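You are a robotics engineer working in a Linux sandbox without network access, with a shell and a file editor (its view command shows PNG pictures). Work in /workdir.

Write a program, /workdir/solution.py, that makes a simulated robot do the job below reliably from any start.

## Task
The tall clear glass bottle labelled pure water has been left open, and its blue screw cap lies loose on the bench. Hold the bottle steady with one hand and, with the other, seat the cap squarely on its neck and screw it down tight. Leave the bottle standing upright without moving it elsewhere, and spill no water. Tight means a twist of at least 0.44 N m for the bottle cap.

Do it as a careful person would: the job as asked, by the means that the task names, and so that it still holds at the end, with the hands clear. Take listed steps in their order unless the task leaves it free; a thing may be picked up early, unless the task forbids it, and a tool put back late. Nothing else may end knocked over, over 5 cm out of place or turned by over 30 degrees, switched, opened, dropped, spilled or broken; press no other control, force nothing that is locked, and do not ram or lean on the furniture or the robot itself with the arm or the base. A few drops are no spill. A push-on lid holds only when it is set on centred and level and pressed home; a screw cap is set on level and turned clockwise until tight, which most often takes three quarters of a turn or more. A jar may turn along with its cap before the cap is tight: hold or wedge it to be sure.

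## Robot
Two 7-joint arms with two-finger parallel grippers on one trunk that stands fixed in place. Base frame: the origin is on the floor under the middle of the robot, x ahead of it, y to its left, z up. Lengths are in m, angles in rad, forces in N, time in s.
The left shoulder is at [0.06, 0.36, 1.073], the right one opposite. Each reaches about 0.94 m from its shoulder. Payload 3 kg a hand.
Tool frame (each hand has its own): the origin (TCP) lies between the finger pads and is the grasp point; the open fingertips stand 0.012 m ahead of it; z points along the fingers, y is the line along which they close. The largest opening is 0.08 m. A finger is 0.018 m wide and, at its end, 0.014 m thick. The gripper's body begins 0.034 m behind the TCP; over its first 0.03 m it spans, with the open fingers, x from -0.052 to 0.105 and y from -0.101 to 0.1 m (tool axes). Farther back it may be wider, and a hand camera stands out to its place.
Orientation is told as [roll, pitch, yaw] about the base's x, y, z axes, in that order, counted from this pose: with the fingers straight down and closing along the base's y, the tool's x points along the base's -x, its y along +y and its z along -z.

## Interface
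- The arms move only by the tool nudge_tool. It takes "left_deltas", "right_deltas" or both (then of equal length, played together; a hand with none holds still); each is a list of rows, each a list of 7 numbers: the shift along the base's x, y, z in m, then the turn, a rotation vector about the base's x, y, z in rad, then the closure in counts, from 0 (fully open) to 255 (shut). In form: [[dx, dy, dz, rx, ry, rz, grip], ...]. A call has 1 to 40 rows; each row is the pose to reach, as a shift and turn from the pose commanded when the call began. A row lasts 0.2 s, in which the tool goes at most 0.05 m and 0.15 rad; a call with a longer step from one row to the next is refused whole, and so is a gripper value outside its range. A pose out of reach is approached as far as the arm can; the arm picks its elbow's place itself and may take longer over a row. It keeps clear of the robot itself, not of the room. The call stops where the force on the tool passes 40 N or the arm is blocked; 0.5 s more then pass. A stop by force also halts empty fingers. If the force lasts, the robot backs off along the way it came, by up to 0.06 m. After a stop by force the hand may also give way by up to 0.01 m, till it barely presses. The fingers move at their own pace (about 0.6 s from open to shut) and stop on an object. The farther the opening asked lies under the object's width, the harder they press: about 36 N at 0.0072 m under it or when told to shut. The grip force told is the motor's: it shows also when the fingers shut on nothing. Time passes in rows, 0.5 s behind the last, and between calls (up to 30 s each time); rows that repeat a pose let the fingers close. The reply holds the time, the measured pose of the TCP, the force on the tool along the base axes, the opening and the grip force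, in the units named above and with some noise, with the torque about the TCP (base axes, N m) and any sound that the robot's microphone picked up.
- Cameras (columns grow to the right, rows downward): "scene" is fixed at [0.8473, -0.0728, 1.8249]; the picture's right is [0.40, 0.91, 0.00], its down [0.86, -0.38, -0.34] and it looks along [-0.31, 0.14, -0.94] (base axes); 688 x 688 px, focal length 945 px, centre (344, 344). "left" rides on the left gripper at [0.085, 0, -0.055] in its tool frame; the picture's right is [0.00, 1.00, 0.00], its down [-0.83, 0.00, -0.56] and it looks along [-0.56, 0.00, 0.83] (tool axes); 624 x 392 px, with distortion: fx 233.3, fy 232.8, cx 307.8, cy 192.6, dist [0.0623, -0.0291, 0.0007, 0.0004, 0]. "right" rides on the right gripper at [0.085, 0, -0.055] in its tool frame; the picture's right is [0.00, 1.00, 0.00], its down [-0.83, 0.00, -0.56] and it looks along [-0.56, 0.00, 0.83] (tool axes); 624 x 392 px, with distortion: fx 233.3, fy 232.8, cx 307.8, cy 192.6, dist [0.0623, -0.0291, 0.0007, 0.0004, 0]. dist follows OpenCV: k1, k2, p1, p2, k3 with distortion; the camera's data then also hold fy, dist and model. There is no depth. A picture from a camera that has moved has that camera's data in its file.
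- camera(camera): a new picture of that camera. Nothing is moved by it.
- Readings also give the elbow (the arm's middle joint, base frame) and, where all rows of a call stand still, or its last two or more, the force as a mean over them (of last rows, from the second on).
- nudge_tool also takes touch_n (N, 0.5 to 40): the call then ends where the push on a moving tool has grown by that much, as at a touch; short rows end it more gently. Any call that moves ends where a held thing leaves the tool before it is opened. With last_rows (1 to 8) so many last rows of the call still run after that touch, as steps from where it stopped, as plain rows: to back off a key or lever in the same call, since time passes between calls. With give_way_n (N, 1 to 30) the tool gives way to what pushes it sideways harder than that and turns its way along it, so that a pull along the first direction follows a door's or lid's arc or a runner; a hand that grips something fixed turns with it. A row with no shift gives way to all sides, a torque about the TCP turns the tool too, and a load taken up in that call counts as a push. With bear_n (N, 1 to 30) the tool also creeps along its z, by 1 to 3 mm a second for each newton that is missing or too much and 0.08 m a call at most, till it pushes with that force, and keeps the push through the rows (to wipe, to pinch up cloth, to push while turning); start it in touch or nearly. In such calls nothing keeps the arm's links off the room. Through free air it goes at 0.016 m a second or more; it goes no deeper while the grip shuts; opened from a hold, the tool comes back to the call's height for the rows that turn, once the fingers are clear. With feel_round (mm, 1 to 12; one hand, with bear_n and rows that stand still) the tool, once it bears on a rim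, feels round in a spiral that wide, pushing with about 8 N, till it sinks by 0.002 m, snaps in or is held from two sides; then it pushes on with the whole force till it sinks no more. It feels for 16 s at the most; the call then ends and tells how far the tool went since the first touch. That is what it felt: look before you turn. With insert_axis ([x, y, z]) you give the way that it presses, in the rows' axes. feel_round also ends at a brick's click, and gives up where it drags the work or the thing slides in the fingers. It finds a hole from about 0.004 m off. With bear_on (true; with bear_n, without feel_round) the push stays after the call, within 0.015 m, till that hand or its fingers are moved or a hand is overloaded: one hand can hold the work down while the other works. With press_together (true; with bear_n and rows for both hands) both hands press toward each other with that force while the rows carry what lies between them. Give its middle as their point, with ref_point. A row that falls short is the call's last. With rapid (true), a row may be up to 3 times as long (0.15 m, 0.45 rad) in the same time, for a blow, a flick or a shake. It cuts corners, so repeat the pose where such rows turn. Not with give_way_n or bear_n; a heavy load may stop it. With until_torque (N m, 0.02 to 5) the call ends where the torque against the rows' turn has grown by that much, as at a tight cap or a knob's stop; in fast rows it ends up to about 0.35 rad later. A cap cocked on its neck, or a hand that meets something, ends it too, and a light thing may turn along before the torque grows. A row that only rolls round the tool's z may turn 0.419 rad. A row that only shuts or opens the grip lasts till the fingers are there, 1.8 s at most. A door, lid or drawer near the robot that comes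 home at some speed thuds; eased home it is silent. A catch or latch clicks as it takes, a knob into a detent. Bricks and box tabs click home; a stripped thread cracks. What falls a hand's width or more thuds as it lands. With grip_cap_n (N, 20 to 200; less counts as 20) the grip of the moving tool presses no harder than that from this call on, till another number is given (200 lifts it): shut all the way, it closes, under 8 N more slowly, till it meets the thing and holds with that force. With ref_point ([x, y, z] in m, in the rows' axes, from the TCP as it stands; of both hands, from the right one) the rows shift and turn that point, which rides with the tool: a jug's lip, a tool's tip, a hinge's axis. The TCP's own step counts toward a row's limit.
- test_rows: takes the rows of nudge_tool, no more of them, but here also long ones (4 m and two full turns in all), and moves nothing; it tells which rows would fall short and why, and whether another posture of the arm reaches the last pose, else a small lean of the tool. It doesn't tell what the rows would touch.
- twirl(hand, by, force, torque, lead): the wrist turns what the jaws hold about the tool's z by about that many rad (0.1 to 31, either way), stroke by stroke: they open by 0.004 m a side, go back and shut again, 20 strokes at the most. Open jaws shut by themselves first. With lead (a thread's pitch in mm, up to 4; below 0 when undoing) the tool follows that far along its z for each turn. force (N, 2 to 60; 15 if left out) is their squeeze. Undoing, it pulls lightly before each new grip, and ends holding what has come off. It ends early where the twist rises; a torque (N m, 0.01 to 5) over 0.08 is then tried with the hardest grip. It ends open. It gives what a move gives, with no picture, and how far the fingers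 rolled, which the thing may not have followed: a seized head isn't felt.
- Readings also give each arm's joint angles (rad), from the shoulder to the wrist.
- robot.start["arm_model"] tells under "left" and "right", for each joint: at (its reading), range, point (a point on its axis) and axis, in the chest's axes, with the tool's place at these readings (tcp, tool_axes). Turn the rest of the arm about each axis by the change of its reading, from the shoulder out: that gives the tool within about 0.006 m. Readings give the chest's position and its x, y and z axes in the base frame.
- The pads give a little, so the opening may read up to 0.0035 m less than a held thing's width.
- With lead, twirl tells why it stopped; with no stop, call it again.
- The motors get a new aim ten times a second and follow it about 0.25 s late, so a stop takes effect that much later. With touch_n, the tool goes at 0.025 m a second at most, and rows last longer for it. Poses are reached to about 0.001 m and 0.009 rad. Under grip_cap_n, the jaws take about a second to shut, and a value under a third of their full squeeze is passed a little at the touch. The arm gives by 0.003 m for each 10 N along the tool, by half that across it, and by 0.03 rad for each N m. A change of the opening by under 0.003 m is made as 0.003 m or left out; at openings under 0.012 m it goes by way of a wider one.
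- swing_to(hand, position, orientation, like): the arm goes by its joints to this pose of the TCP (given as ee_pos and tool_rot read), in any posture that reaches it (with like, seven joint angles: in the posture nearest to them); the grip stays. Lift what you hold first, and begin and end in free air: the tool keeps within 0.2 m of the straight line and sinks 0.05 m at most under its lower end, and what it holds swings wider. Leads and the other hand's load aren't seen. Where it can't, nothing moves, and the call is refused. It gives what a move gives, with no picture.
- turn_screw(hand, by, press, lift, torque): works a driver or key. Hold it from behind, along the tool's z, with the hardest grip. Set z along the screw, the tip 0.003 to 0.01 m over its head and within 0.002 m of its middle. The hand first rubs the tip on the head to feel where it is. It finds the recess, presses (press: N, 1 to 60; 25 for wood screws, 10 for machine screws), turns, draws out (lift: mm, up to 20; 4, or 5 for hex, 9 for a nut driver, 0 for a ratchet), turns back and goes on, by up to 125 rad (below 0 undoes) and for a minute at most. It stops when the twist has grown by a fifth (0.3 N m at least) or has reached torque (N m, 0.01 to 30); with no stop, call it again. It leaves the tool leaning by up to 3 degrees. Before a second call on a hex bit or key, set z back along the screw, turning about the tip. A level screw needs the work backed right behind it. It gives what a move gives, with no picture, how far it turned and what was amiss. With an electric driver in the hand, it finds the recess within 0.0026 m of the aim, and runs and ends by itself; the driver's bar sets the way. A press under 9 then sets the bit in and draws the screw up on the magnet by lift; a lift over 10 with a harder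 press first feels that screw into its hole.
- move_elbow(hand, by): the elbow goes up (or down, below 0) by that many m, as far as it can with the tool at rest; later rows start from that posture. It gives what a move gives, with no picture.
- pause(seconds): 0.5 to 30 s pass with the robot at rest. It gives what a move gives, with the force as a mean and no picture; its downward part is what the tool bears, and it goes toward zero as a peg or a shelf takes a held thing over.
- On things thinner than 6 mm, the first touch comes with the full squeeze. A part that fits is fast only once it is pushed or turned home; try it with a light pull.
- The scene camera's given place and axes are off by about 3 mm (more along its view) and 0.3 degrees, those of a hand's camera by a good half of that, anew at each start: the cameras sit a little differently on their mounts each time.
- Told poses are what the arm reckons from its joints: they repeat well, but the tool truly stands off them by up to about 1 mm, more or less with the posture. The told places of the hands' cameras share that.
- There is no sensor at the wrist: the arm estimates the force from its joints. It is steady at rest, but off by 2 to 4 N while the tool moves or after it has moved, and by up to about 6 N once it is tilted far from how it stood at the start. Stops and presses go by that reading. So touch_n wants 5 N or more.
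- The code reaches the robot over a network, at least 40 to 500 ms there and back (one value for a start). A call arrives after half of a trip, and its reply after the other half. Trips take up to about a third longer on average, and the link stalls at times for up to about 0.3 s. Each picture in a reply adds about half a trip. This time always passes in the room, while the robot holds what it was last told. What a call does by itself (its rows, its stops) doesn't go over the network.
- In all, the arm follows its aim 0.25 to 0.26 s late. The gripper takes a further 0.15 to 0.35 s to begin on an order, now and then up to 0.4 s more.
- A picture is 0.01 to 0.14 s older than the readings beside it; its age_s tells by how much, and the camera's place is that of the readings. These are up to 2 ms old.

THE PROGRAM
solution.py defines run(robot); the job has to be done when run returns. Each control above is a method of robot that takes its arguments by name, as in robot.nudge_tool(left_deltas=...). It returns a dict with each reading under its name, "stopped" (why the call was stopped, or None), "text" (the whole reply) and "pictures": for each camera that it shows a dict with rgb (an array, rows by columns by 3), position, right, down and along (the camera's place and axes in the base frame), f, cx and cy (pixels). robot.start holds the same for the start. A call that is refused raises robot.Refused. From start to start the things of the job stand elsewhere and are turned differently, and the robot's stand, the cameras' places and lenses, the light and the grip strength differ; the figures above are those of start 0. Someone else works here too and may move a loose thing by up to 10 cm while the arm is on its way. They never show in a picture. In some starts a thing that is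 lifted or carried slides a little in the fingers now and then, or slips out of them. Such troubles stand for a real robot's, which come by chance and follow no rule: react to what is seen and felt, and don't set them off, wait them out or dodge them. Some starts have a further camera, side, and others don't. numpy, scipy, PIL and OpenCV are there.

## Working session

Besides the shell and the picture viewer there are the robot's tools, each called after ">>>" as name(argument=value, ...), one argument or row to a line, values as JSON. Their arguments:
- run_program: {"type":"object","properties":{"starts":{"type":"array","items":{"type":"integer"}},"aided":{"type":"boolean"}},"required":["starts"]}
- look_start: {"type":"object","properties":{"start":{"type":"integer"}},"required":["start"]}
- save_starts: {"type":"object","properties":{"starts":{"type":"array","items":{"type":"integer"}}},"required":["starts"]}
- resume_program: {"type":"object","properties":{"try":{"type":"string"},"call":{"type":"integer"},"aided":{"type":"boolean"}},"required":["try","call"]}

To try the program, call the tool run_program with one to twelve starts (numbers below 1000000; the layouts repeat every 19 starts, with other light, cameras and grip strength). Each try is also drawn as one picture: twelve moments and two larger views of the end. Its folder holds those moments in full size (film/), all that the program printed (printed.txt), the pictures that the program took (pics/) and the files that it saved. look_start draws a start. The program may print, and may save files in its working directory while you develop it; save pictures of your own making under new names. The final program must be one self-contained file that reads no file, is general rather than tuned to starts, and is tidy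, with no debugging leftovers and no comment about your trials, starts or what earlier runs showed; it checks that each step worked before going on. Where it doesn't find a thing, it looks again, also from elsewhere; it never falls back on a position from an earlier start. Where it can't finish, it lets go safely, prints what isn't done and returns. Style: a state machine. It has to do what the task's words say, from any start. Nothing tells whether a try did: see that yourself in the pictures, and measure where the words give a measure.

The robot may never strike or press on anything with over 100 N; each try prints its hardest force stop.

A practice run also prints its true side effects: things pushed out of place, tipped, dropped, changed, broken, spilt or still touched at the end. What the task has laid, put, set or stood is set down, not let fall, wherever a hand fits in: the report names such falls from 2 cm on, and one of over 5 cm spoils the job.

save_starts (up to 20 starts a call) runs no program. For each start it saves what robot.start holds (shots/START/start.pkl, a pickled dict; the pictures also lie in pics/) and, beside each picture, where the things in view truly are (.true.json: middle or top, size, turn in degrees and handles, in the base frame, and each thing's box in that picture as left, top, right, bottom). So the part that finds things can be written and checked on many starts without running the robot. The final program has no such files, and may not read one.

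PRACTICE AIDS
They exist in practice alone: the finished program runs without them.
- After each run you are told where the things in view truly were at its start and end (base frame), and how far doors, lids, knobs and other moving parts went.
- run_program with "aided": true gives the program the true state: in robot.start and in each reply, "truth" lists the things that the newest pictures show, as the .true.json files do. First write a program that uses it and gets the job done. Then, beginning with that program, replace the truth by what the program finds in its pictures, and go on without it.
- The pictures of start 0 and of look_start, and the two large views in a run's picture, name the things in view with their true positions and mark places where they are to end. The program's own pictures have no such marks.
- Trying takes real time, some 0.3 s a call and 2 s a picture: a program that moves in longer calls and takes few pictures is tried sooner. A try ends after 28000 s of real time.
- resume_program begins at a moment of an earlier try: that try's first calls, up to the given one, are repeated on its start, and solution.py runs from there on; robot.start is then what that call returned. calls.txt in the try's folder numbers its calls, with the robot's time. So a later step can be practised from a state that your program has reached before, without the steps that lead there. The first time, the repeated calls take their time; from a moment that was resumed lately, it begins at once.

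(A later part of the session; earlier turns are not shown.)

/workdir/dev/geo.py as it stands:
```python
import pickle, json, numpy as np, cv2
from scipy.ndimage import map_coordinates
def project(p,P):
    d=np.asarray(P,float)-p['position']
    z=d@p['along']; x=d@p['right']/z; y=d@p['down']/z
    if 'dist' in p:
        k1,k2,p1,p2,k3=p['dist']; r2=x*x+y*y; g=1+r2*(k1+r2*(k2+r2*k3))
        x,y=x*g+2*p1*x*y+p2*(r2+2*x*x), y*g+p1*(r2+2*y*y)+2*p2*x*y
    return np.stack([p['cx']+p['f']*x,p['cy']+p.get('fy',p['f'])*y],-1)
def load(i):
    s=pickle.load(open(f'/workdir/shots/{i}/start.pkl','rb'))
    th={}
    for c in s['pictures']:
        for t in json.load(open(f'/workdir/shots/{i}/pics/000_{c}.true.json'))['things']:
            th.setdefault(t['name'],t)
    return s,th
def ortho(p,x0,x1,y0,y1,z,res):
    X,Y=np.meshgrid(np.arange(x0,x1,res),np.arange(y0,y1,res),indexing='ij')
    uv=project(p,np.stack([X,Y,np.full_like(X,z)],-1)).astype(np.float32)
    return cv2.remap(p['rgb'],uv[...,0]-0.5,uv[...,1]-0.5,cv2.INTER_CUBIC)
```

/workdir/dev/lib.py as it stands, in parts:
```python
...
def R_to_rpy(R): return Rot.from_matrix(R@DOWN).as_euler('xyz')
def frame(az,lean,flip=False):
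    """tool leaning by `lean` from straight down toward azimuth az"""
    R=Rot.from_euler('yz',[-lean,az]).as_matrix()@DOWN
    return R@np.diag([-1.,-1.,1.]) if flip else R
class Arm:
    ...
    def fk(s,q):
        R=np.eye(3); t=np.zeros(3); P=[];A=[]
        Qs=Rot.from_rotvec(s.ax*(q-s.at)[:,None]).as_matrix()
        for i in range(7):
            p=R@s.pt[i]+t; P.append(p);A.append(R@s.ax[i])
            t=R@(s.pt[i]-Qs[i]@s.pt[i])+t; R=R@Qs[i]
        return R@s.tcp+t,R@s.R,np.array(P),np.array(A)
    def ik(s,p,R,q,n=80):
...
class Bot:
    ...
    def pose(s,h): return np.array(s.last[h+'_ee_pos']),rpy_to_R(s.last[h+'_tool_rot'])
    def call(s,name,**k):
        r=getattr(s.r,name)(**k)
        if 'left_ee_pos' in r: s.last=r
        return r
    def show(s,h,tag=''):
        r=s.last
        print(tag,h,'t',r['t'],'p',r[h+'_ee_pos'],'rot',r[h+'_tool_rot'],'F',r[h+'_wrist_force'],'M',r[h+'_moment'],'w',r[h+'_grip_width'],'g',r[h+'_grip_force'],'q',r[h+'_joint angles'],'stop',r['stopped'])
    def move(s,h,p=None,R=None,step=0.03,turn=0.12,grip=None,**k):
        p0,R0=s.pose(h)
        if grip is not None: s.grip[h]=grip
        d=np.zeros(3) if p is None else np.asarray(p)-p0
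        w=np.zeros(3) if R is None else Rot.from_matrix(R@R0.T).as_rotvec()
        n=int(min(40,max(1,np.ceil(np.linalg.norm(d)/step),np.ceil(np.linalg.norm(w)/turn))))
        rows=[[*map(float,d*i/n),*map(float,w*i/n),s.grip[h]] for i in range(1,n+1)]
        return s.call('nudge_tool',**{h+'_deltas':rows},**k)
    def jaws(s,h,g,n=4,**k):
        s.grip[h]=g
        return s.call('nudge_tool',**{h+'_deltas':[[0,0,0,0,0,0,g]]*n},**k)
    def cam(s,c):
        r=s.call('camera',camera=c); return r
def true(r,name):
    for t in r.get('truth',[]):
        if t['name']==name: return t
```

```bash
cd /workdir/runs/002_start0; ls . film pics | head -80; head -60 printed.txt; grep -E '^(z=|palm)' printed.txt | sed -e 's/ q \[.*\] stop/ stop/'; head -20 calls.txt
```

```text
.:
calls.txt
film
film.png
pics
printed.txt
solution.py

film:
00_0s.png
01_13s.png
02_34s.png
03_47s.png
04_68s.png
05_82s.png
06_100s.png
07_113s.png
08_134s.png
09_151s.png
10_180s.png
11_194s.png

pics:
000_left.json
000_left.png
000_right.json
000_right.png
000_scene.json
000_scene.png
002_left.json
002_left.png
dict_keys(['stopped', 'text', 't', 'left_ee_pos', 'left_tool_rot', 'left_wrist_force', 'left_moment', 'left_grip_width', 'left_grip_force', 'left_joint angles', 'left_elbow', 'right_ee_pos', 'right_tool_rot', 'right_wrist_force', 'right_moment', 'right_grip_width', 'right_grip_force', 'right_joint angles', 'right_elbow', 'chest position', 'chest axes', 'truth', 'pictures', 'arm_model'])
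t: 3.1
left_ee_pos: [0.6871, -0.048, 1.1522]
left_tool_rot: [0.002, 0.0, -0.534]
left_wrist_force: [0.1, 0.4, 0.1]
left_moment: [-0.09, -0.04, -0.09]
left_grip_width: 0.08
left_grip_force: 0.1
left_joint angles: [0.511, 0.934, 0.244, 0.428, -0.202, 1.789, 0.079]
left_elbow: [0.3129, 0.1951, 1.197]
left hand out of reach, approached as far as the arm can: row 11 (row 11: the arm is stretched; short by 0.007 m and 0.017 rad)
right_ee_pos: [0.4819, -0.2478, 1.2597]
right_tool_rot: [0.0, 0.0, -0.002]
right_wrist_force: [1.4, -0.3, 1.1]
right_moment: [0.13, 0.27, -0.08]
right_grip_width: 0.08
right_grip_force: 0.0
right_joint angles: [0.094, -0.375, 0.133, 1.976, 0.047, 1.539, 0.216]
right_elbow: [0.0188, -0.3529, 1.397]
left joints allow a turn about the tool's z of: [3.665, -1.92]
chest position: [0.0, 0.0, 1.0728]
chest axes: [[1.0, -0.0001, -0.0001], [0.0001, 1.0, 0.0], [0.0001, 0.0, 1.0]]
dict_keys(['stopped', 'text', 't', 'left_ee_pos', 'left_tool_rot', 'left_wrist_force', 'left_moment', 'left_grip_width', 'left_grip_force', 'left_joint angles', 'left_elbow', 'left hand out of reach, approached as far as the arm can', 'right_ee_pos', 'right_tool_rot', 'right_wrist_force', 'right_moment', 'right_grip_width', 'right_grip_force', 'right_joint angles', 'right_elbow', "left joints allow a turn about the tool's z of", 'chest position', 'chest axes', 'truth', 'pictures']) dict_keys([])
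taken dict_keys(['stopped', 'text', 'taken', 'truth', 'pictures'])
at left t 8.2 p [0.6896, -0.0533, 1.046] rot [-0.005, 0.002, -0.55] F [0.3, -0.2, 0.3] M [0.07, -0.08, -0.21] w 0.08 g 0.0 q [0.459, 0.74, 0.202, 1.049, -0.134, 1.365, 0.086] stop None
z=1.046 left t 13.4 p [0.6896, -0.0533, 1.046] rot [-0.005, 0.002, -0.55] F [0.3, -0.3, 0.3] M [0.07, -0.07, -0.2] w 0.0 g 20.8 q [0.459, 0.74, 0.202, 1.049, -0.134, 1.365, 0.086] stop None
{'name': 'pure water bottle', 'centre': [0.69, -0.054, 0.946], 'size': [0.078, 0.078, 0.172], 'yaw': 168.0, 'tilt': 0, 'foot_top_z': [0.86, 1.032]}
at left t 16.3 p [0.69, -0.0548, 1.0425] rot [0.004, 0.002, -0.549] F [-0.9, 0.5, 1.1] M [-0.11, -0.16, -0.16] w 0.08 g 0.1 q [0.464, 0.749, 0.199, 1.044, -0.141, 1.363, 0.091] stop None
z=1.042 left t 20.2 p [0.6907, -0.0541, 1.0422] rot [0.002, 0.002, -0.549] F [-0.2, 0.4, 0.3] M [-0.1, -0.12, -0.26] w 0.0392 g 17.9 q [0.463, 0.749, 0.199, 1.042, -0.14, 1.363, 0.089] stop None
{'name': 'pure water bottle', 'centre': [0.69, -0.054, 0.946], 'size': [0.078, 0.078, 0.172], 'yaw': 168.0, 'tilt': 0, 'foot_top_z': [0.86, 1.032]}
at left t 22.8 p [0.6898, -0.054, 1.0377] rot [0.0, 0.003, -0.55] F [-0.2, 0.7, 1.2] M [-0.09, -0.08, -0.16] w 0.08 g 0.0 q [0.461, 0.747, 0.201, 1.058, -0.138, 1.353, 0.089] stop None
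z=1.038 left t 27.1 p [0.6901, -0.054, 1.0376] rot [-0.001, 0.003, -0.55] F [0.0, 0.9, 1.1] M [-0.13, -0.08, -0.14] w 0.0393 g 18.8 q [0.461, 0.747, 0.201, 1.058, -0.138, 1.353, 0.089] stop None
{'name': 'pure water bottle', 'centre': [0.69, -0.054, 0.946], 'size': [0.078, 0.078, 0.172], 'yaw': 168.0, 'tilt': 0, 'foot_top_z': [0.86, 1.032]}
at left t 29.8 p [0.6899, -0.0535, 1.0323] rot [-0.001, 0.003, -0.55] F [-0.3, -0.7, 1.5] M [0.04, -0.09, -0.08] w 0.0799 g 0.1 q [0.459, 0.749, 0.201, 1.07, -0.138, 1.34, 0.089] stop None
z=1.032 left t 33.8 p [0.6899, -0.0537, 1.0324] rot [0.0, 0.002, -0.55] F [1.1, -0.2, 0.4] M [-0.04, -0.15, -0.11] w 0.0395 g 18.0 q [0.461, 0.747, 0.199, 1.073, -0.14, 1.337, 0.091] stop None
{'name': 'pure water bottle', 'centre': [0.69, -0.054, 0.946], 'size': [0.078, 0.078, 0.172], 'yaw': 168.0, 'tilt': 0, 'foot_top_z': [0.86, 1.032]}
at left t 36.5 p [0.6895, -0.0545, 1.0255] rot [0.002, -0.003, -0.55] F [-0.1, -0.2, 0.8] M [-0.07, -0.07, -0.1] w 0.0795 g 0.0 q [0.459, 0.742, 0.199, 1.1, -0.14, 1.309, 0.094] stop None
z=1.026 left t 40.4 p [0.69, -0.0543, 1.0258] rot [0.002, -0.005, -0.557] F [0.8, -0.4, 1.4] M [-0.13, -0.05, -0.12] w 0.0397 g 17.7 q [0.457, 0.74, 0.201, 1.101, -0.141, 1.307, 0.086] stop None
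{'name': 'pure water bottle', 'centre': [0.69, -0.055, 0.946], 'size': [0.078, 0.078, 0.172], 'yaw': 167.0, 'tilt': 0, 'foot_top_z': [0.86, 1.032]}
at left t 43.3 p [0.6901, -0.054, 1.02] rot [0.0, 0.003, -0.548] F [-0.4, 0.4, 0.6] M [-0.15, -0.1, -0.02] w 0.0798 g 0.2 q [0.459, 0.752, 0.199, 1.094, -0.14, 1.311, 0.094] stop None
z=1.02 left t 47.3 p [0.6901, -0.054, 1.0201] rot [0.0, 0.003, -0.548] F [-0.4, 0.2, 0.9] M [-0.14, -0.1, -0.01] w 0.0398 g 17.7 q [0.459, 0.752, 0.199, 1.096, -0.14, 1.311, 0.094] stop None
{'name': 'pure water bottle', 'centre': [0.69, -0.055, 0.946], 'size': [0.078, 0.078, 0.172], 'yaw': 167.0, 'tilt': 0, 'foot_top_z': [0.86, 1.032]}
at left t 50.0 p [0.69, -0.0541, 1.014] rot [0.0, 0.003, -0.548] F [0.5, 0.4, 0.7] M [-0.18, 0.07, 0.03] w 0.0798 g 0.0 q [0.459, 0.754, 0.197, 1.107, -0.141, 1.297, 0.094] stop None
z=1.014 left t 53.9 p [0.6895, -0.0539, 1.0152] rot [0.0, -0.003, -0.546] F [-1.3, -0.7, 2.6] M [-0.05, -0.15, -0.12] w 0.0398 g 17.9 q [0.457, 0.744, 0.199, 1.126, -0.14, 1.281, 0.096] stop None
{'name': 'pure water bottle', 'centre': [0.69, -0.055, 0.946], 'size': [0.078, 0.078, 0.172], 'yaw': 167.0, 'tilt': 0, 'foot_top_z': [0.86, 1.032]}
at left t 56.6 p [0.6904, -0.0543, 1.0079] rot [-0.002, 0.004, -0.555] F [-0.8, 0.2, 1.1] M [-0.17, -0.12, -0.18] w 0.0798 g 0.0 q [0.457, 0.759, 0.199, 1.115, -0.14, 1.283, 0.087] stop None
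z=1.008 left t 60.2 p [0.6905, -0.0546, 1.013] rot [-0.002, -0.004, -0.553] F [-2.5, 1.2, 6.8] M [0.04, 0.02, -0.23] w 0.0419 g 22.1 q [0.456, 0.752, 0.199, 1.115, -0.14, 1.283, 0.089] stop None
{'name': 'pure water bottle', 'centre': [0.69, -0.055, 0.946], 'size': [0.078, 0.078, 0.172], 'yaw': 164.0, 'tilt': 0, 'foot_top_z': [0.86, 1.032]}
at left t 64.5 p [0.69, -0.0546, 0.9977] rot [0.0, -0.002, -0.552] F [-1.3, -0.2, 5.5] M [0.02, -0.26, -0.15] w 0.0794 g 0.2 q [0.457, 0.759, 0.197, 1.141, -0.143, 1.253, 0.094] stop None
z=1.002 left t 67.5 p [0.6899, -0.0539, 0.9993] rot [0.002, 0.004, -0.55] F [-1.9, 0.1, 8.1] M [0.22, -0.04, -0.22] w 0.0581 g 19.1 q [0.457, 0.761, 0.195, 1.133, -0.143, 1.265, 0.096] stop None
{'name': 'pure water bottle', 'centre': [0.69, -0.055, 0.946], 'size': [0.078, 0.078, 0.172], 'yaw': 163.0, 'tilt': 0, 'foot_top_z': [0.86, 1.032]}
palm left t 71.5 p [0.6897, -0.0545, 0.9977] rot [0.0, 0.004, -0.548] F [-0.2, -1.0, 1.3] M [0.07, -0.18, -0.11] w 0.08 g 0.1 q [0.459, 0.761, 0.195, 1.138, -0.141, 1.258, 0.096] stop stopped in row 3 (left hand): the force on the tool changed by as much as was asked; the commanded pose now lies on the row's line, as far along as the tool got
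[-0.5135  0.7729  0.9159  2.0659  2.615   0.8336 -0.2669] [[ 0.0598 -0.3599  1.0728]
 [ 0.0598 -0.3599  1.0728]
 [ 0.2519 -0.4683  1.299 ]
 [ 0.3155 -0.429   1.2639]
 [ 0.5388 -0.2116  1.025 ]
 [ 0.5388 -0.2116  1.025 ]
 [ 0.6058 -0.1249  0.9401]]
z=1.046 left t 13.4 p [0.6896, -0.0533, 1.046] rot [-0.005, 0.002, -0.55] F [0.3, -0.3, 0.3] M [0.07, -0.07, -0.2] w 0.0 g 20.8 stop None
z=1.042 left t 20.2 p [0.6907, -0.0541, 1.0422] rot [0.002, 0.002, -0.549] F [-0.2, 0.4, 0.3] M [-0.1, -0.12, -0.26] w 0.0392 g 17.9 stop None
z=1.038 left t 27.1 p [0.6901, -0.054, 1.0376] rot [-0.001, 0.003, -0.55] F [0.0, 0.9, 1.1] M [-0.13, -0.08, -0.14] w 0.0393 g 18.8 stop None
z=1.032 left t 33.8 p [0.6899, -0.0537, 1.0324] rot [0.0, 0.002, -0.55] F [1.1, -0.2, 0.4] M [-0.04, -0.15, -0.11] w 0.0395 g 18.0 stop None
z=1.026 left t 40.4 p [0.69, -0.0543, 1.0258] rot [0.002, -0.005, -0.557] F [0.8, -0.4, 1.4] M [-0.13, -0.05, -0.12] w 0.0397 g 17.7 stop None
z=1.02 left t 47.3 p [0.6901, -0.054, 1.0201] rot [0.0, 0.003, -0.548] F [-0.4, 0.2, 0.9] M [-0.14, -0.1, -0.01] w 0.0398 g 17.7 stop None
z=1.014 left t 53.9 p [0.6895, -0.0539, 1.0152] rot [0.0, -0.003, -0.546] F [-1.3, -0.7, 2.6] M [-0.05, -0.15, -0.12] w 0.0398 g 17.9 stop None
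z=1.008 left t 60.2 p [0.6905, -0.0546, 1.013] rot [-0.002, -0.004, -0.553] F [-2.5, 1.2, 6.8] M [0.04, 0.02, -0.23] w 0.0419 g 22.1 stop None
z=1.002 left t 67.5 p [0.6899, -0.0539, 0.9993] rot [0.002, 0.004, -0.55] F [-1.9, 0.1, 8.1] M [0.22, -0.04, -0.22] w 0.0581 g 19.1 stop None
palm left t 71.5 p [0.6897, -0.0545, 0.9977] rot [0.0, 0.004, -0.548] F [-0.2, -1.0, 1.3] M [0.07, -0.18, -0.11] w 0.08 g 0.1 stop stopped in row 3 (left hand): the force on the tool changed by as much as was asked; the commanded pose now lies on the row's line, as far along as the tool got
z=1.030 right t 91.1 p [0.6819, -0.061, 1.0294] rot [-2.796, 1.571, 1.045] F [-1.6, -1.5, 3.5] M [-0.39, 0.36, -0.06] w 0.04 g 17.2 stop None
z=1.024 right t 97.8 p [0.683, -0.0602, 1.0248] rot [2.763, 1.571, 0.321] F [-1.2, -2.5, 3.8] M [-0.35, 0.5, 0.04] w 0.0401 g 17.7 stop None
z=1.018 right t 104.6 p [0.6826, -0.0606, 1.0176] rot [2.648, 1.571, 0.206] F [0.1, -2.4, 3.6] M [-0.26, 0.59, 0.22] w 0.0405 g 17.5 stop None
z=1.012 right t 111.2 p [0.6822, -0.0606, 1.0118] rot [3.047, 1.571, 0.604] F [1.6, -3.5, 3.4] M [-0.19, 0.53, 0.32] w 0.0406 g 17.8 stop None
z=1.006 right t 117.7 p [0.6826, -0.0601, 1.0085] rot [-2.794, 1.565, 1.044] F [-0.7, -2.6, 10.3] M [-0.24, 0.59, 0.06] w 0.0447 g 18.8 stop None
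z=1.000 right t 125.3 p [0.6819, -0.06, 0.9989] rot [3.142, 1.571, 0.703] F [-2.7, -3.3, 7.0] M [0.01, 0.35, -0.13] w 0.0561 g 18.4 stop None
z=0.994 right t 131.3 p [0.6826, -0.0601, 0.9945] rot [-0.572, 1.564, -3.009] F [-1.7, -3.1, 8.0] M [-0.1, 0.41, -0.07] w 0.0613 g 19.0 stop None
z=0.988 right t 137.1 p [0.6819, -0.0615, 0.988] rot [1.84, 1.571, -0.604] F [-3.3, -4.6, 9.9] M [-0.11, 0.65, 0.02] w 0.0688 g 18.8 stop None
z=0.982 right t 143.5 p [0.6823, -0.0595, 0.9792] rot [-0.381, 1.558, -2.815] F [2.2, -3.2, 4.0] M [-0.24, 0.48, 0.2] w 0.0748 g 17.4 stop None
z=0.976 right t 148.6 p [0.6819, -0.0605, 0.9762] rot [0.344, 1.562, -2.093] F [0.0, -2.9, 2.1] M [-0.1, 0.5, 0.23] w 0.0755 g 17.8 stop None
z=0.970 right t 153.6 p [0.683, -0.0601, 0.9707] rot [-2.578, 1.571, 1.258] F [-1.7, -1.3, 1.9] M [-0.04, 0.34, 0.14] w 0.0765 g 18.2 stop None
z=0.964 right t 158.5 p [0.6816, -0.0608, 0.9637] rot [3.0, 1.571, 0.56] F [-1.4, -5.5, 2.2] M [0.0, 0.43, 0.39] w 0.0765 g 18.0 stop None
z=0.958 right t 163.3 p [0.6828, -0.0599, 0.9584] rot [2.473, 1.569, 0.033] F [2.1, -3.1, 2.3] M [-0.1, 0.39, 0.23] w 0.0766 g 19.0 stop None
z=0.952 right t 168.2 p [0.6819, -0.0606, 0.9518] rot [-1.424, 1.566, 2.419] F [-0.6, -2.2, 2.5] M [-0.07, 0.51, 0.24] w 0.0762 g 17.5 stop None
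z=0.946 right t 173.2 p [0.6828, -0.0606, 0.946] rot [2.171, 1.566, -0.278] F [-2.1, -1.8, 4.1] M [-0.27, 0.58, -0.02] w 0.0761 g 17.6 stop None
z=0.940 right t 178.2 p [0.6824, -0.0601, 0.9395] rot [-1.511, 1.567, 2.331] F [-0.9, -2.7, 3.4] M [-0.27, 0.59, 0.14] w 0.0761 g 17.3 stop None
z=0.934 right t 182.9 p [0.6822, -0.0602, 0.9344] rot [-1.674, 1.568, 2.169] F [-2.2, -1.6, 2.1] M [-0.19, 0.58, 0.02] w 0.076 g 18.4 stop None
z=0.928 right t 187.7 p [0.6822, -0.0606, 0.9278] rot [2.259, 1.566, -0.182] F [-0.4, -2.2, 3.2] M [-0.16, 0.61, 0.14] w 0.0759 g 18.2 stop None
1 3.1 s nudge_tool
2 3.2 s camera
3 8.2 s nudge_tool
4 13.4 s nudge_tool
5 15.5 s nudge_tool
6 16.3 s nudge_tool
7 20.2 s nudge_tool
8 22.0 s nudge_tool
9 22.8 s nudge_tool
10 27.1 s nudge_tool
11 28.9 s nudge_tool
12 29.8 s nudge_tool
13 33.8 s nudge_tool
14 35.6 s nudge_tool
15 36.5 s nudge_tool
16 40.4 s nudge_tool
17 42.4 s nudge_tool
18 43.3 s nudge_tool
19 47.3 s nudge_tool
20 49.2 s nudge_tool
```

View /workdir/runs/002_start0/film.png

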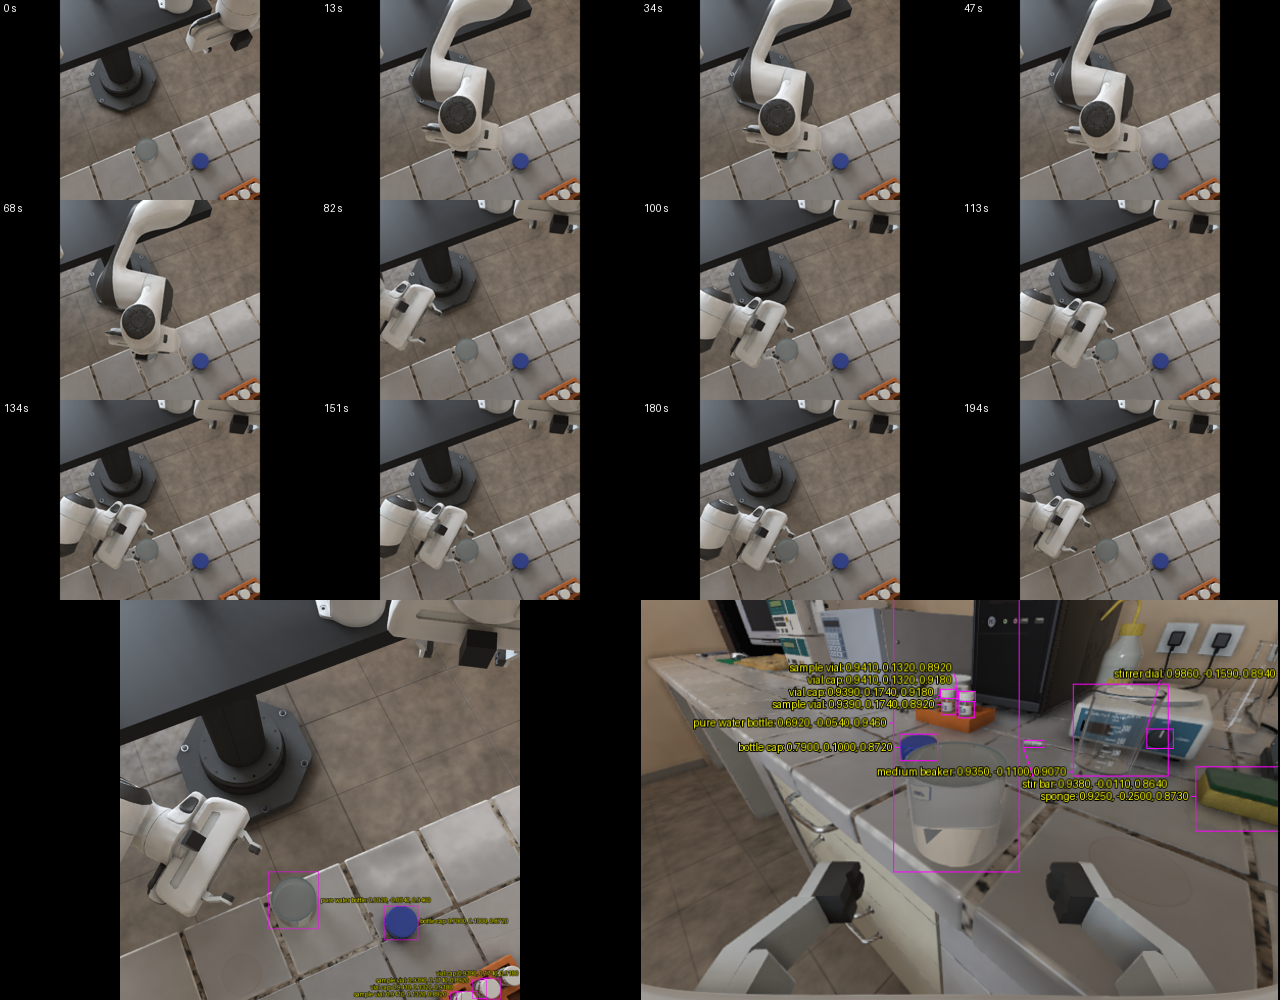

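```bash
cd /workdir/dev; cat > e2.py <<'E'
def run(robot):
    B=Bot(robot); sc=robot.start['pictures']['scene']; v=sc['along']/np.linalg.norm(sc['along'])
    B.move('left',[0.45,0.45,1.25])
    H='right'; A=Arm(robot.start,H)
    p=sc['position']+0.52*v
    z=np.array([0.8,0.6,0]); z-=v*(z@v); z/=np.linalg.norm(z)
    out=[]
    for k,(y,g) in enumerate([(v,0),(np.cross(z,v),0),(np.cross(z,v),86),(-np.cross(z,v),86)]):
        R=np.stack([np.cross(y,z),y,z],1); t=p+0.04*z
        try:
            r=B.call('swing_to',hand=H,position=t.tolist(),orientation=R_to_rpy(R).tolist())
        except robot.Refused as e: print(e); continue
        B.jaws(H,g); B.show(H)
        out.append((B.pose(H),B.cam('scene')['pictures']['scene']))
    pickle.dump(out,open('hand.pkl','wb'))
    B.jaws(H,0)
    for flip,al in [(True,0),(True,0.15),(False,0),(False,0.15)]:
        R=frame(0.1,np.pi/2-al,flip); t=np.array([0.86,-0.3,1.08])
        try: r=B.call('swing_to',hand=H,position=t.tolist(),orientation=R_to_rpy(R).tolist())
        except robot.Refused as e: print(e); continue
        B.show(H,'above'); print(A.fk(np.array(B.last[H+'_joint angles']))[2])
        B.move(H,[0.86,-0.3,0.88],R,touch_n=7,step=0.005); B.show(H,f'touch {flip} {al}'); print(A.fk(np.array(B.last[H+'_joint angles']))[2])
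        B.move(H,t,R)
E
cat lib.py e2.py > ../solution.py
```

```text
(no output)
```

>>> run_program(
  starts=[0],
  aided=true,
)

```text
start 0: the program ran to its end; ended at 39 s after 22 calls; force stops 0; side effects: none; picture: runs/003_start0/film.png
truly, at the start (base frame, m): pure water bottle middle [0.69, -0.054, 0.946], turned 168.0 degrees; bottle cap middle [0.79, 0.1, 0.872], turned -90.0 degrees
truly, at the end (base frame, m): pure water bottle middle [0.69, -0.054, 0.946], turned 168.0 degrees; measuring cylinder middle [0.94, -0.44, 0.985], turned -90.0 degrees; mixer cup middle [1.03, -0.33, 0.951], slid to -0.0 (shut 0.0, open 0.004); sponge middle [0.925, -0.25, 0.873]; vortex mixer middle [1.03, -0.33, 0.899], turned -95.0 degrees; medium beaker middle [0.935, -0.11, 0.907], turned -70.0 degrees; weighing dish middle [0.938, -0.535, 0.871], turned -90.0 degrees; magnetic stirrer middle [1.09, -0.12, 0.895], turned -88.0 degrees; jar lid middle [0.935, -0.62, 0.929], turned -100.0 degrees; stir bar middle [0.938, -0.011, 0.864], turned -70.0 degrees; salt jar middle [0.935, -0.62, 0.896], turned -100.0 degrees; balance middle [1.09, -0.58, 0.892], turned -90.0 degrees; measuring flask middle [1.22, -0.44, 0.965], turned -90.0 degrees; small conical flask middle [1.25, -0.25, 0.932], turned -90.0 degrees
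truly, parts that move: mixer cup slides from 0 (shut) to 4 (open) mm: -0 at the start, -0 to -0 on the way, -0 at the end; stirrer dial turns from 0 (shut) to 180 (open) degrees: 0 at the start, 0 to 0 on the way, 0 at the end
 [-0.3, -2.3, 2.6] M [-0.07, 0.46, 0.3] w 0.08 g 0.2 q [0.998, 0.267, -0.452, 1.504, 1.798, 0.152, -2.972] stop None
 right t 13.7 p [0.7175, 0.0232, 1.3287] rot [1.082, -1.225, -0.413] F [0.7, -2.0, 1.7] M [-0.01, 0.42, 0.1] w 0.08 g 0.0 q [0.894, 0.257, -0.325, 1.503, 1.765, 0.127, -1.396] stop None
 right t 16.7 p [0.7175, 0.0232, 1.3287] rot [1.082, -1.225, -0.413] F [0.7, -1.9, 1.7] M [-0.01, 0.42, 0.08] w 0.053 g 0.0 q [0.894, 0.257, -0.325, 1.503, 1.765, 0.127, -1.396] stop None
 right t 23.3 p [0.7176, 0.0233, 1.3285] rot [-1.077, 1.227, 2.733] F [-0.4, -1.6, 3.0] M [-0.03, 0.52, -0.06] w 0.053 g 0.1 q [0.703, 0.25, -0.098, 1.496, 1.728, 0.087, 1.728] stop None
it found no way there; nothing moved
above right t 27.9 p [0.8595, -0.3003, 1.0804] rot [0.01, 1.421, -3.031] F [-2.4, -0.8, 1.7] M [0.12, 0.77, -0.12] w 0.08 g 0.0 q [0.876, 0.803, -0.988, 1.567, 2.859, 0.429, 0.894] stop None
[[ 0.0598 -0.3599  1.0728]
 [ 0.0598 -0.3599  1.0728]
 [ 0.2054 -0.1853  1.2923]
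 [ 0.2786 -0.2053  1.2596]
 [ 0.6572 -0.2513  1.166 ]
 [ 0.6572 -0.2513  1.166 ]
 [ 0.761  -0.3101  1.0956]]
touch True 0.15 right t 29.5 p [0.8607, -0.2987, 1.0604] rot [-0.005, 1.417, -3.046] F [-1.9, -2.2, 1.9] M [0.13, 0.39, 0.07] w 0.08 g 0.0 q [1.058, 1.168, -1.311, 1.609, 2.857, 0.545, 1.335] stop None
[[ 0.0598 -0.3599  1.0728]
 [ 0.0598 -0.3599  1.0728]
 [ 0.2025 -0.1067  1.1967]
 [ 0.2761 -0.1386  1.1772]
 [ 0.6516 -0.2338  1.1123]
 [ 0.6516 -0.2338  1.1123]
 [ 0.7624 -0.3084  1.0756]]
it found no way there; nothing moved
above right t 36.2 p [0.8597, -0.2995, 1.0799] rot [0.009, -1.421, 0.093] F [-3.1, -0.7, 0.9] M [-0.01, 0.32, -0.22] w 0.08 g 0.1 q [0.883, 0.813, -0.998, 1.567, 2.855, 0.435, -2.232] stop None
[[ 0.0598 -0.3599  1.0728]
 [ 0.0598 -0.3599  1.0728]
 [ 0.2055 -0.1826  1.29  ]
 [ 0.2787 -0.2029  1.2575]
 [ 0.6572 -0.2501  1.1642]
 [ 0.6572 -0.2501  1.1642]
 [ 0.7616 -0.3093  1.0948]]
touch False 0.15 right t 37.8 p [0.86, -0.299, 1.06] rot [0.019, -1.42, 0.08] F [-3.0, -0.7, 2.0] M [0.04, 0.44, -0.01] w 0.08 g 0.1 q [1.063, 1.176, -1.318, 1.614, 2.868, 0.55, -1.803] stop None
[[ 0.0598 -0.3599  1.0728]
 [ 0.0598 -0.3599  1.0728]
 [ 0.2017 -0.1051  1.1944]
 [ 0.2754 -0.137   1.1753]
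 [ 0.6506 -0.2337  1.1112]
 [ 0.6506 -0.2337  1.1112]
 [ 0.7616 -0.3084  1.0751]]
```

```bash
cd /workdir/runs/003_start0; ls . pics; head -5 printed.txt; cd ../../dev; cat > h.py <<'E'
from geo import *
D=pickle.load(open('/workdir/runs/003_start0/hand.pkl','rb'))
outs=[]
for k,((p,R),pic) in enumerate(D):
    a=0 if k==0 else 1
    res=0.0003
    A,Z=np.meshgrid(np.arange(-0.13,0.13,res),np.arange(-0.2,0.04,res))
    P=p+A[...,None]*R[:,a]+Z[...,None]*R[:,2]
    uv=project(pic,P).astype(np.float32)
    im=cv2.remap(pic['rgb'],uv[...,0]-.5,uv[...,1]-.5,cv2.INTER_CUBIC)[...,::-1].copy()
    im=(255*(im/255.)**0.7).astype(np.uint8)
    ov=im.copy()
    for g in np.arange(-0.12,0.13,0.02):
        x=int((g+0.13)/res); cv2.line(ov,(x,0),(x,2000),(0,255,0),1); cv2.putText(im,f'{g*1000:.0f}',(x,12),0,0.45,(0,0,255),1)
    for g in np.arange(-0.2,0.04,0.02):
        y=int((g+0.2)/res); cv2.line(ov,(0,y),(2000,y),(0,255,0),1); cv2.putText(im,f'{g*1000:.0f}',(0,y),0,0.45,(0,0,255),1)
    outs.append(cv2.addWeighted(im,0.7,ov,0.3,0))
cv2.imwrite('a.png',np.vstack([np.hstack(outs[:2]),np.hstack(outs[2:])]))
E
python3 h.py
```

```text
.:
calls.txt
film
film.png
hand.pkl
pics
printed.txt
solution.py

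pics:
000_left.json
000_left.png
000_right.json
000_right.png
000_scene.json
000_scene.png
005_scene.json
005_scene.png
008_scene.json
008_scene.png
011_scene.json
011_scene.png
015_scene.json
015_scene.png
 right t 9.2 p [0.7172, 0.0232, 1.3291] rot [-1.409, -0.3, 2.217] F [-0.3, -2.3, 2.6] M [-0.07, 0.46, 0.3] w 0.08 g 0.2 q [0.998, 0.267, -0.452, 1.504, 1.798, 0.152, -2.972] stop None
 right t 13.7 p [0.7175, 0.0232, 1.3287] rot [1.082, -1.225, -0.413] F [0.7, -2.0, 1.7] M [-0.01, 0.42, 0.1] w 0.08 g 0.0 q [0.894, 0.257, -0.325, 1.503, 1.765, 0.127, -1.396] stop None
 right t 16.7 p [0.7175, 0.0232, 1.3287] rot [1.082, -1.225, -0.413] F [0.7, -1.9, 1.7] M [-0.01, 0.42, 0.08] w 0.053 g 0.0 q [0.894, 0.257, -0.325, 1.503, 1.765, 0.127, -1.396] stop None
 right t 23.3 p [0.7176, 0.0233, 1.3285] rot [-1.077, 1.227, 2.733] F [-0.4, -1.6, 3.0] M [-0.03, 0.52, -0.06] w 0.053 g 0.1 q [0.703, 0.25, -0.098, 1.496, 1.728, 0.087, 1.728] stop None
```

View /workdir/dev/a.png

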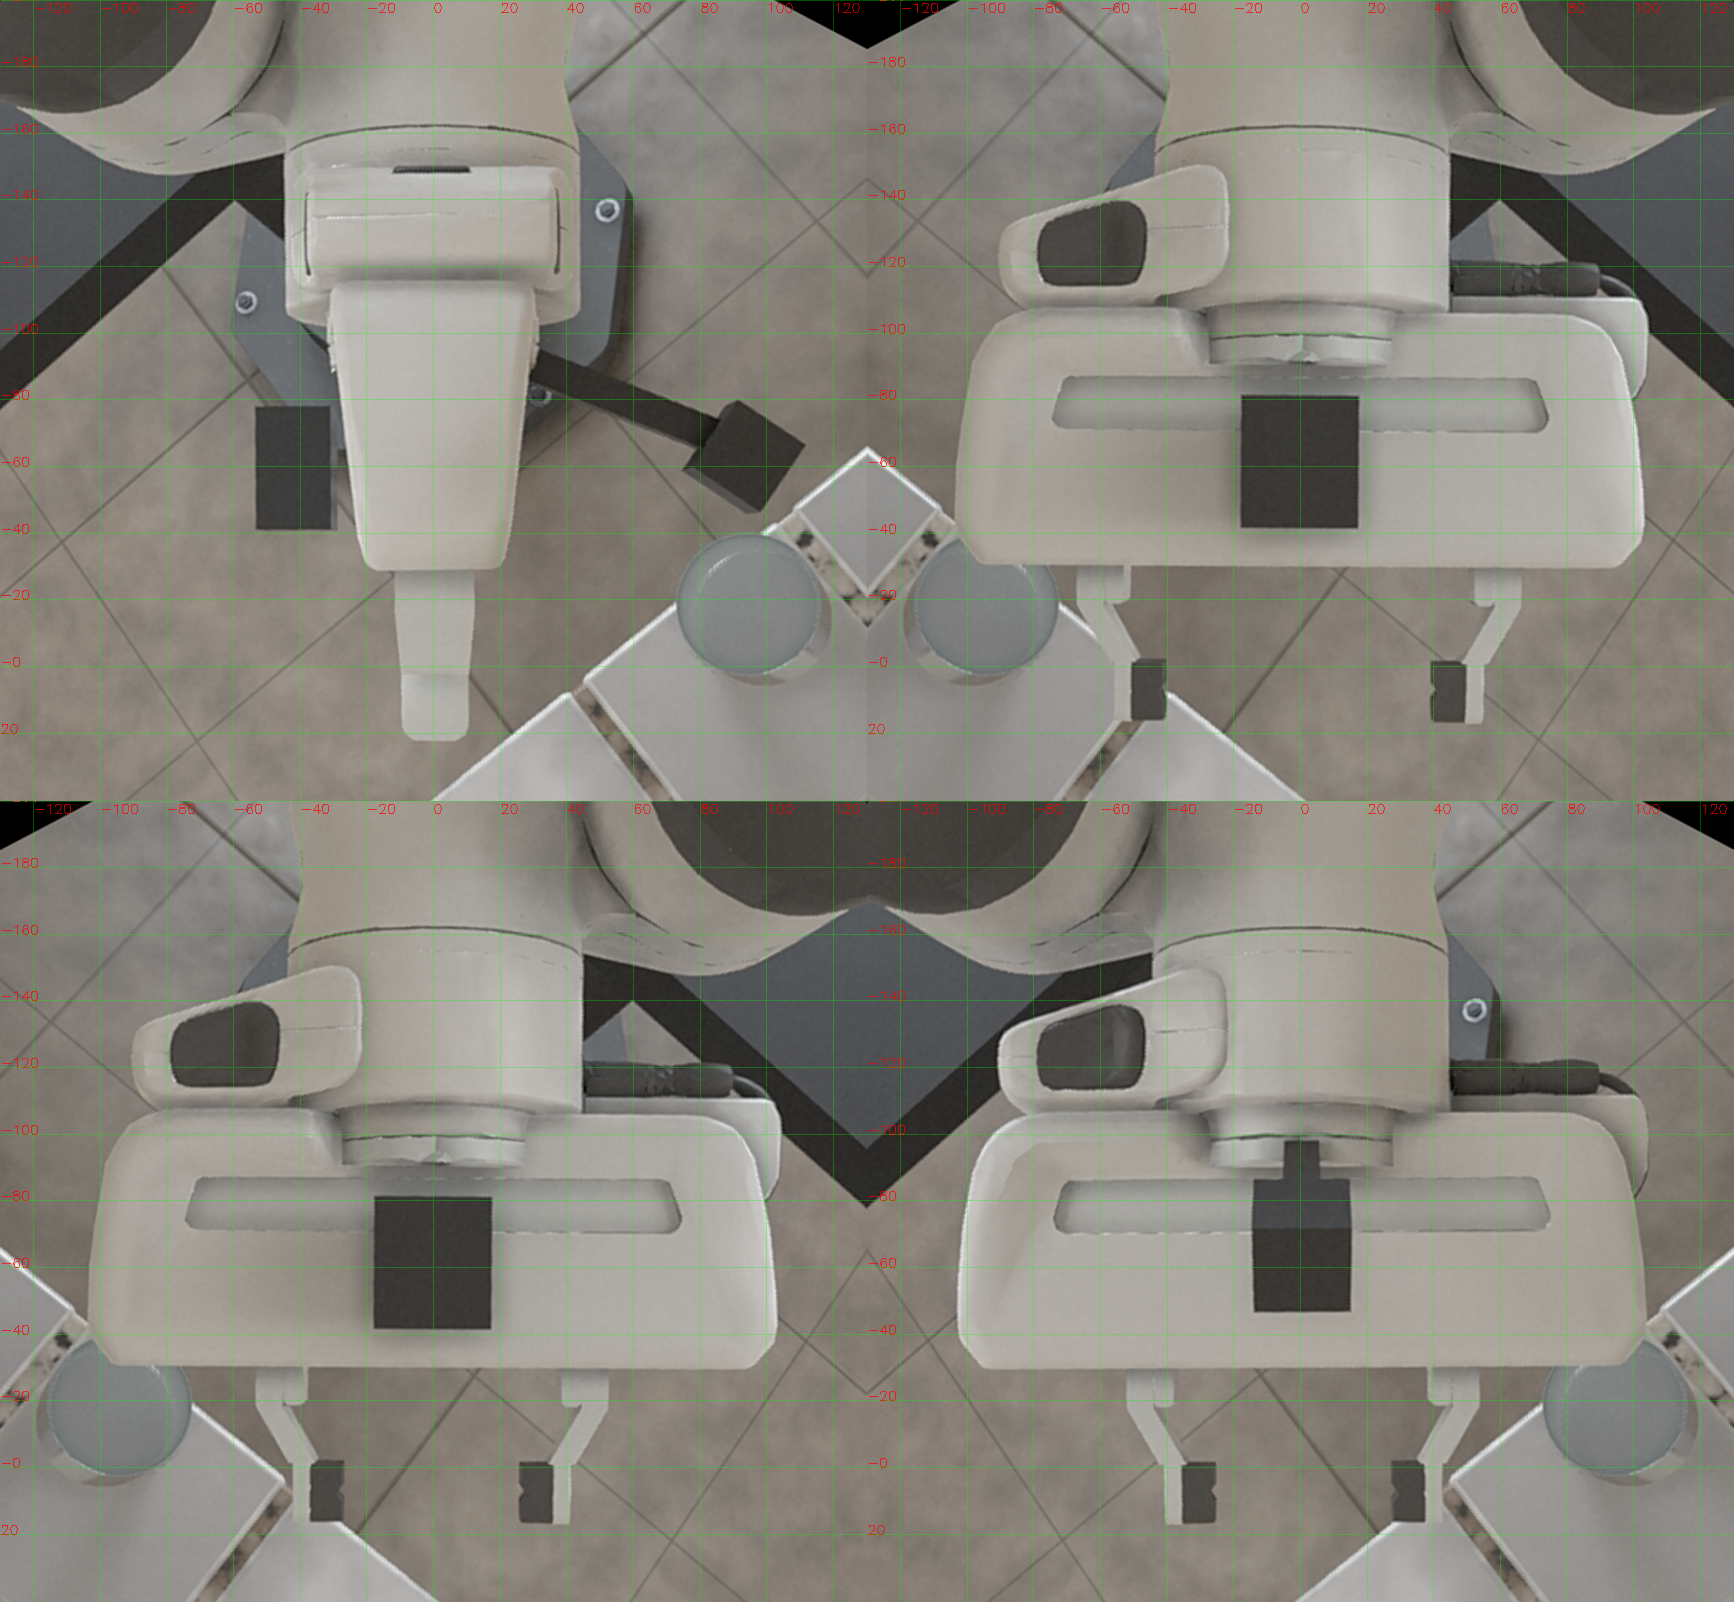

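```bash
cd /workdir/dev; cat > e3.py <<'E'
def run(robot):
    B=Bot(robot); b=np.array(true(robot.start,'pure water bottle')['centre']); c=np.array(true(robot.start,'bottle cap')['centre'])
    def T(tag,h='left'):
        B.show(h,tag); print('     ',[(t['centre'],t['yaw'],t['tilt']) for t in B.last['truth'] if t['name'] in('bottle cap','pure water bottle')],[l for l in B.last['text'].split('\n') if 'sound' in l or 'heard' in l])
    L='left'; Rd=frame(-0.3,0)
    B.move(L,[c[0]-0.02,c[1],1.03],Rd); B.cam('left')
    B.move(L,[c[0],c[1],0.94],Rd); B.cam('left')
    B.move(L,[c[0],c[1],0.880],Rd); T('at cap')
    B.jaws(L,255,n=1); T('grip'); B.cam('left')
    B.move(L,[c[0],c[1],0.95],Rd); T('lift'); B.cam('left')
    B.move(L,[b[0],b[1]+0.15,1.08],Rd); T('up')
    A=Arm(robot.start,'right'); H='right'
    az=0.8; Rh=frame(az,np.pi/2,True); u=Rh[:,2]
    ax=np.array([b[0],b[1],0])
    p=ax-0.12*u+[0,0,1.0]
    q1=A.ik(p,Rh,[-0.5135,0.7729,0.9159,2.0659,2.615,0.8336,-0.2669])
    r=B.call('swing_to',hand=H,position=p.tolist(),orientation=R_to_rpy(Rh).tolist(),like=q1.tolist())
    B.move(H,ax-0.08*u+[0,0,0.925],Rh); T('pre',H); B.cam('right')
    B.move(H,ax-0.05*u+[0,0,0.925],Rh); T('pre',H); B.cam('right')
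    B.move(H,ax-0.008*u+[0,0,0.925],Rh,touch_n=8); T('in',H)
    B.jaws(H,255,n=1); T('hold',H); B.cam('right')
    b=np.array(true(B.last,'pure water bottle')['centre'])
    B.move(L,[b[0],b[1],1.065],Rd); T('over'); B.cam('left'); B.cam('right')
    B.move(L,[b[0],b[1],1.058],Rd); T('over')
    r=B.move(L,[b[0],b[1],1.02],Rd,touch_n=6,step=0.002); T('seat'); print(r['text']); B.cam('left'); B.cam('right'); B.cam('scene')
    for k in range(14):
        r=B.call('nudge_tool',left_deltas=[[0,0,0,0,0,-0.13*i,255] for i in range(1,3)]+[[0,0,0,0,0,-0.26,255]]*2,bear_n=5,until_torque=0.5); T(f'turn {k}')
    print(r['text'])
E
cat lib.py e3.py > ../solution.py
```

```text
(no output)
```

>>> run_program(
  starts=[0],
  aided=true,
)

```text
start 0: the program ran to its end; ended at 50 s after 40 calls; force stops 0; side effects: stock water is still touched; stock water/cap is still touched; picture: runs/004_start0/film.png
truly, at the start (base frame, m): pure water bottle middle [0.69, -0.054, 0.946], turned 168.0 degrees; bottle cap middle [0.79, 0.1, 0.872], turned -90.0 degrees
truly, at the end (base frame, m): pure water bottle middle [0.691, -0.055, 0.946], turned 168.0 degrees; bottle cap middle [0.691, -0.055, 1.025], turned 57.0 degrees; medium beaker middle [0.935, -0.11, 0.907], turned -70.0 degrees; stir bar middle [0.938, -0.011, 0.864], turned -70.0 degrees; sponge middle [0.925, -0.25, 0.873]; stirrer dial middle [0.986, -0.159, 0.894], turned to 0.0 degrees (shut 0.0, open 180.0); vial cap middle [0.941, 0.132, 0.918], turned -84.0 degrees; sample vial middle [0.941, 0.132, 0.892], turned -84.0 degrees; vial cap middle [0.939, 0.174, 0.918], turned -92.0 degrees; sample vial middle [0.939, 0.174, 0.892], turned -92.0 degrees; vial rack middle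 [0.96, 0.175, 0.873], turned -87.0 degrees; vial cap middle [0.937, 0.216, 0.918], turned -100.0 degrees; sample vial middle [0.937, 0.216, 0.892], turned -100.0 degrees; vial cap middle [0.981, 0.176, 0.918], turned -76.0 degrees; sample vial middle [0.981, 0.176, 0.892], turned -76.0 degrees; magnetic stirrer middle [1.09, -0.12, 0.895], turned -88.0 degrees
truly, parts that move: syringe plunger slides from 0 (shut) to 60 (open) mm: -0 at the start, -0 to -0 on the way, -0 at the end; spare computer power button slides from 0 (shut) to 2 (open) mm: -0 at the start, -0 to -0 on the way, -0 at the end; stirrer dial turns from 0 (shut) to 180 (open) degrees: 0 at the start, 0 to 0 on the way, 0 at the end; top lab drawer unit drawer slides from 0 (shut) to 455 (open) mm: 0 at the start, 0 to 0 on the way, 0 at the end
t t 42.4 p [0.6909, -0.0547, 1.0349] rot [0.002, -0.002, -2.639] F [1.2, 0.4, 4.6] M [0.06, 0.0, -0.14] w 0.0514 g 34.2 q [0.267, 0.805, 0.539, 1.054, -0.384, 1.374, -1.899] stop None
      [([0.691, -0.055, 0.946], 168.0, 0), ([0.691, -0.055, 1.026], 131.0, 0)] []
turn 9 left t 43.8 p [0.6908, -0.0548, 1.0348] rot [0.002, 0.0, -2.899] F [0.2, 2.7, 4.4] M [-0.05, -0.07, -0.01] w 0.0514 g 34.3 q [0.25, 0.813, 0.574, 1.049, -0.414, 1.382, -2.149] stop None
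      [([0.691, -0.055, 0.946], 168.0, 0), ([0.691, -0.055, 1.025], 116.0, 0)] []
turn 10 left t 45.2 p [0.6909, -0.0548, 1.0345] rot [-0.002, 0.0, 3.124] F [0.1, 1.0, 4.8] M [0.12, -0.11, -0.15] w 0.0515 g 34.0 q [0.234, 0.824, 0.609, 1.045, -0.442, 1.389, -2.4] stop None
      [([0.691, -0.055, 0.946], 168.0, 0), ([0.691, -0.055, 1.025], 101.0, 0)] []
turn 11 left t 46.7 p [0.6908, -0.0547, 1.0344] rot [-0.003, 0.0, 2.862] F [0.1, 2.0, 5.2] M [0.02, 0.07, -0.13] w 0.0515 g 33.9 q [0.216, 0.834, 0.642, 1.045, -0.469, 1.395, -2.649] stop None
      [([0.691, -0.055, 0.946], 168.0, 0), ([0.691, -0.055, 1.025], 86.0, 0)] []
turn 12 left t 48.1 p [0.6908, -0.0547, 1.0342] rot [-0.002, 0.0, 2.602] F [0.5, 0.7, 5.7] M [0.26, 0.04, -0.15] w 0.0515 g 34.3 q [0.199, 0.843, 0.677, 1.047, -0.497, 1.4, -2.899] stop None
      [([0.691, -0.055, 0.946], 168.0, 0), ([0.691, -0.055, 1.025], 71.0, 0)] []
turn 13 left t 49.6 p [0.6909, -0.0547, 1.034] rot [-0.004, 0.0, 2.349] F [-1.8, 0.5, 6.5] M [0.09, -0.15, -0.15] w 0.0515 g 34.4 q [0.185, 0.855, 0.709, 1.042, -0.524, 1.407, -3.143] stop None
      [([0.691, -0.055, 0.946], 168.0, 0), ([0.691, -0.055, 1.025], 57.0, 0)] []
t: 49.6
left_ee_pos: [0.6909, -0.0547, 1.034]
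left_tool_rot: [-0.004, 0.0, 2.349]
left_wrist_force: [-1.8, 0.5, 6.5]
left_mean force: [-1.58, 0.63, 5.89]
left_moment: [0.09, -0.15, -0.15]
left_grip_width: 0.0515
left_grip_force: 34.4
left_joint angles: [0.185, 0.855, 0.709, 1.042, -0.524, 1.407, -3.143]
left_elbow: [0.3251, 0.256, 1.2331]
right_ee_pos: [0.6851, -0.0601, 0.9251]
right_tool_rot: [1.595, 1.571, -0.747]
right_wrist_force: [-0.6, -3.2, 1.6]
right_mean force: [-0.74, -3.21, 1.75]
right_moment: [-0.04, 0.27, -0.18]
right_grip_width: 0.077
right_grip_force: 35.8
right_joint angles: [-0.485, 0.803, 0.869, 2.025, 2.443, 0.817, -0.154]
right_elbow: [0.3229, -0.427, 1.254]
left joints allow a turn about the tool's z of: [0.524, -5.411]
chest position: [-0.0002, 0.0001, 1.0728]
chest axes: [[1.0, 0.0, 0.0001], [0.0, 1.0, 0.0], [-0.0001, 0.0, 1.0]]
```

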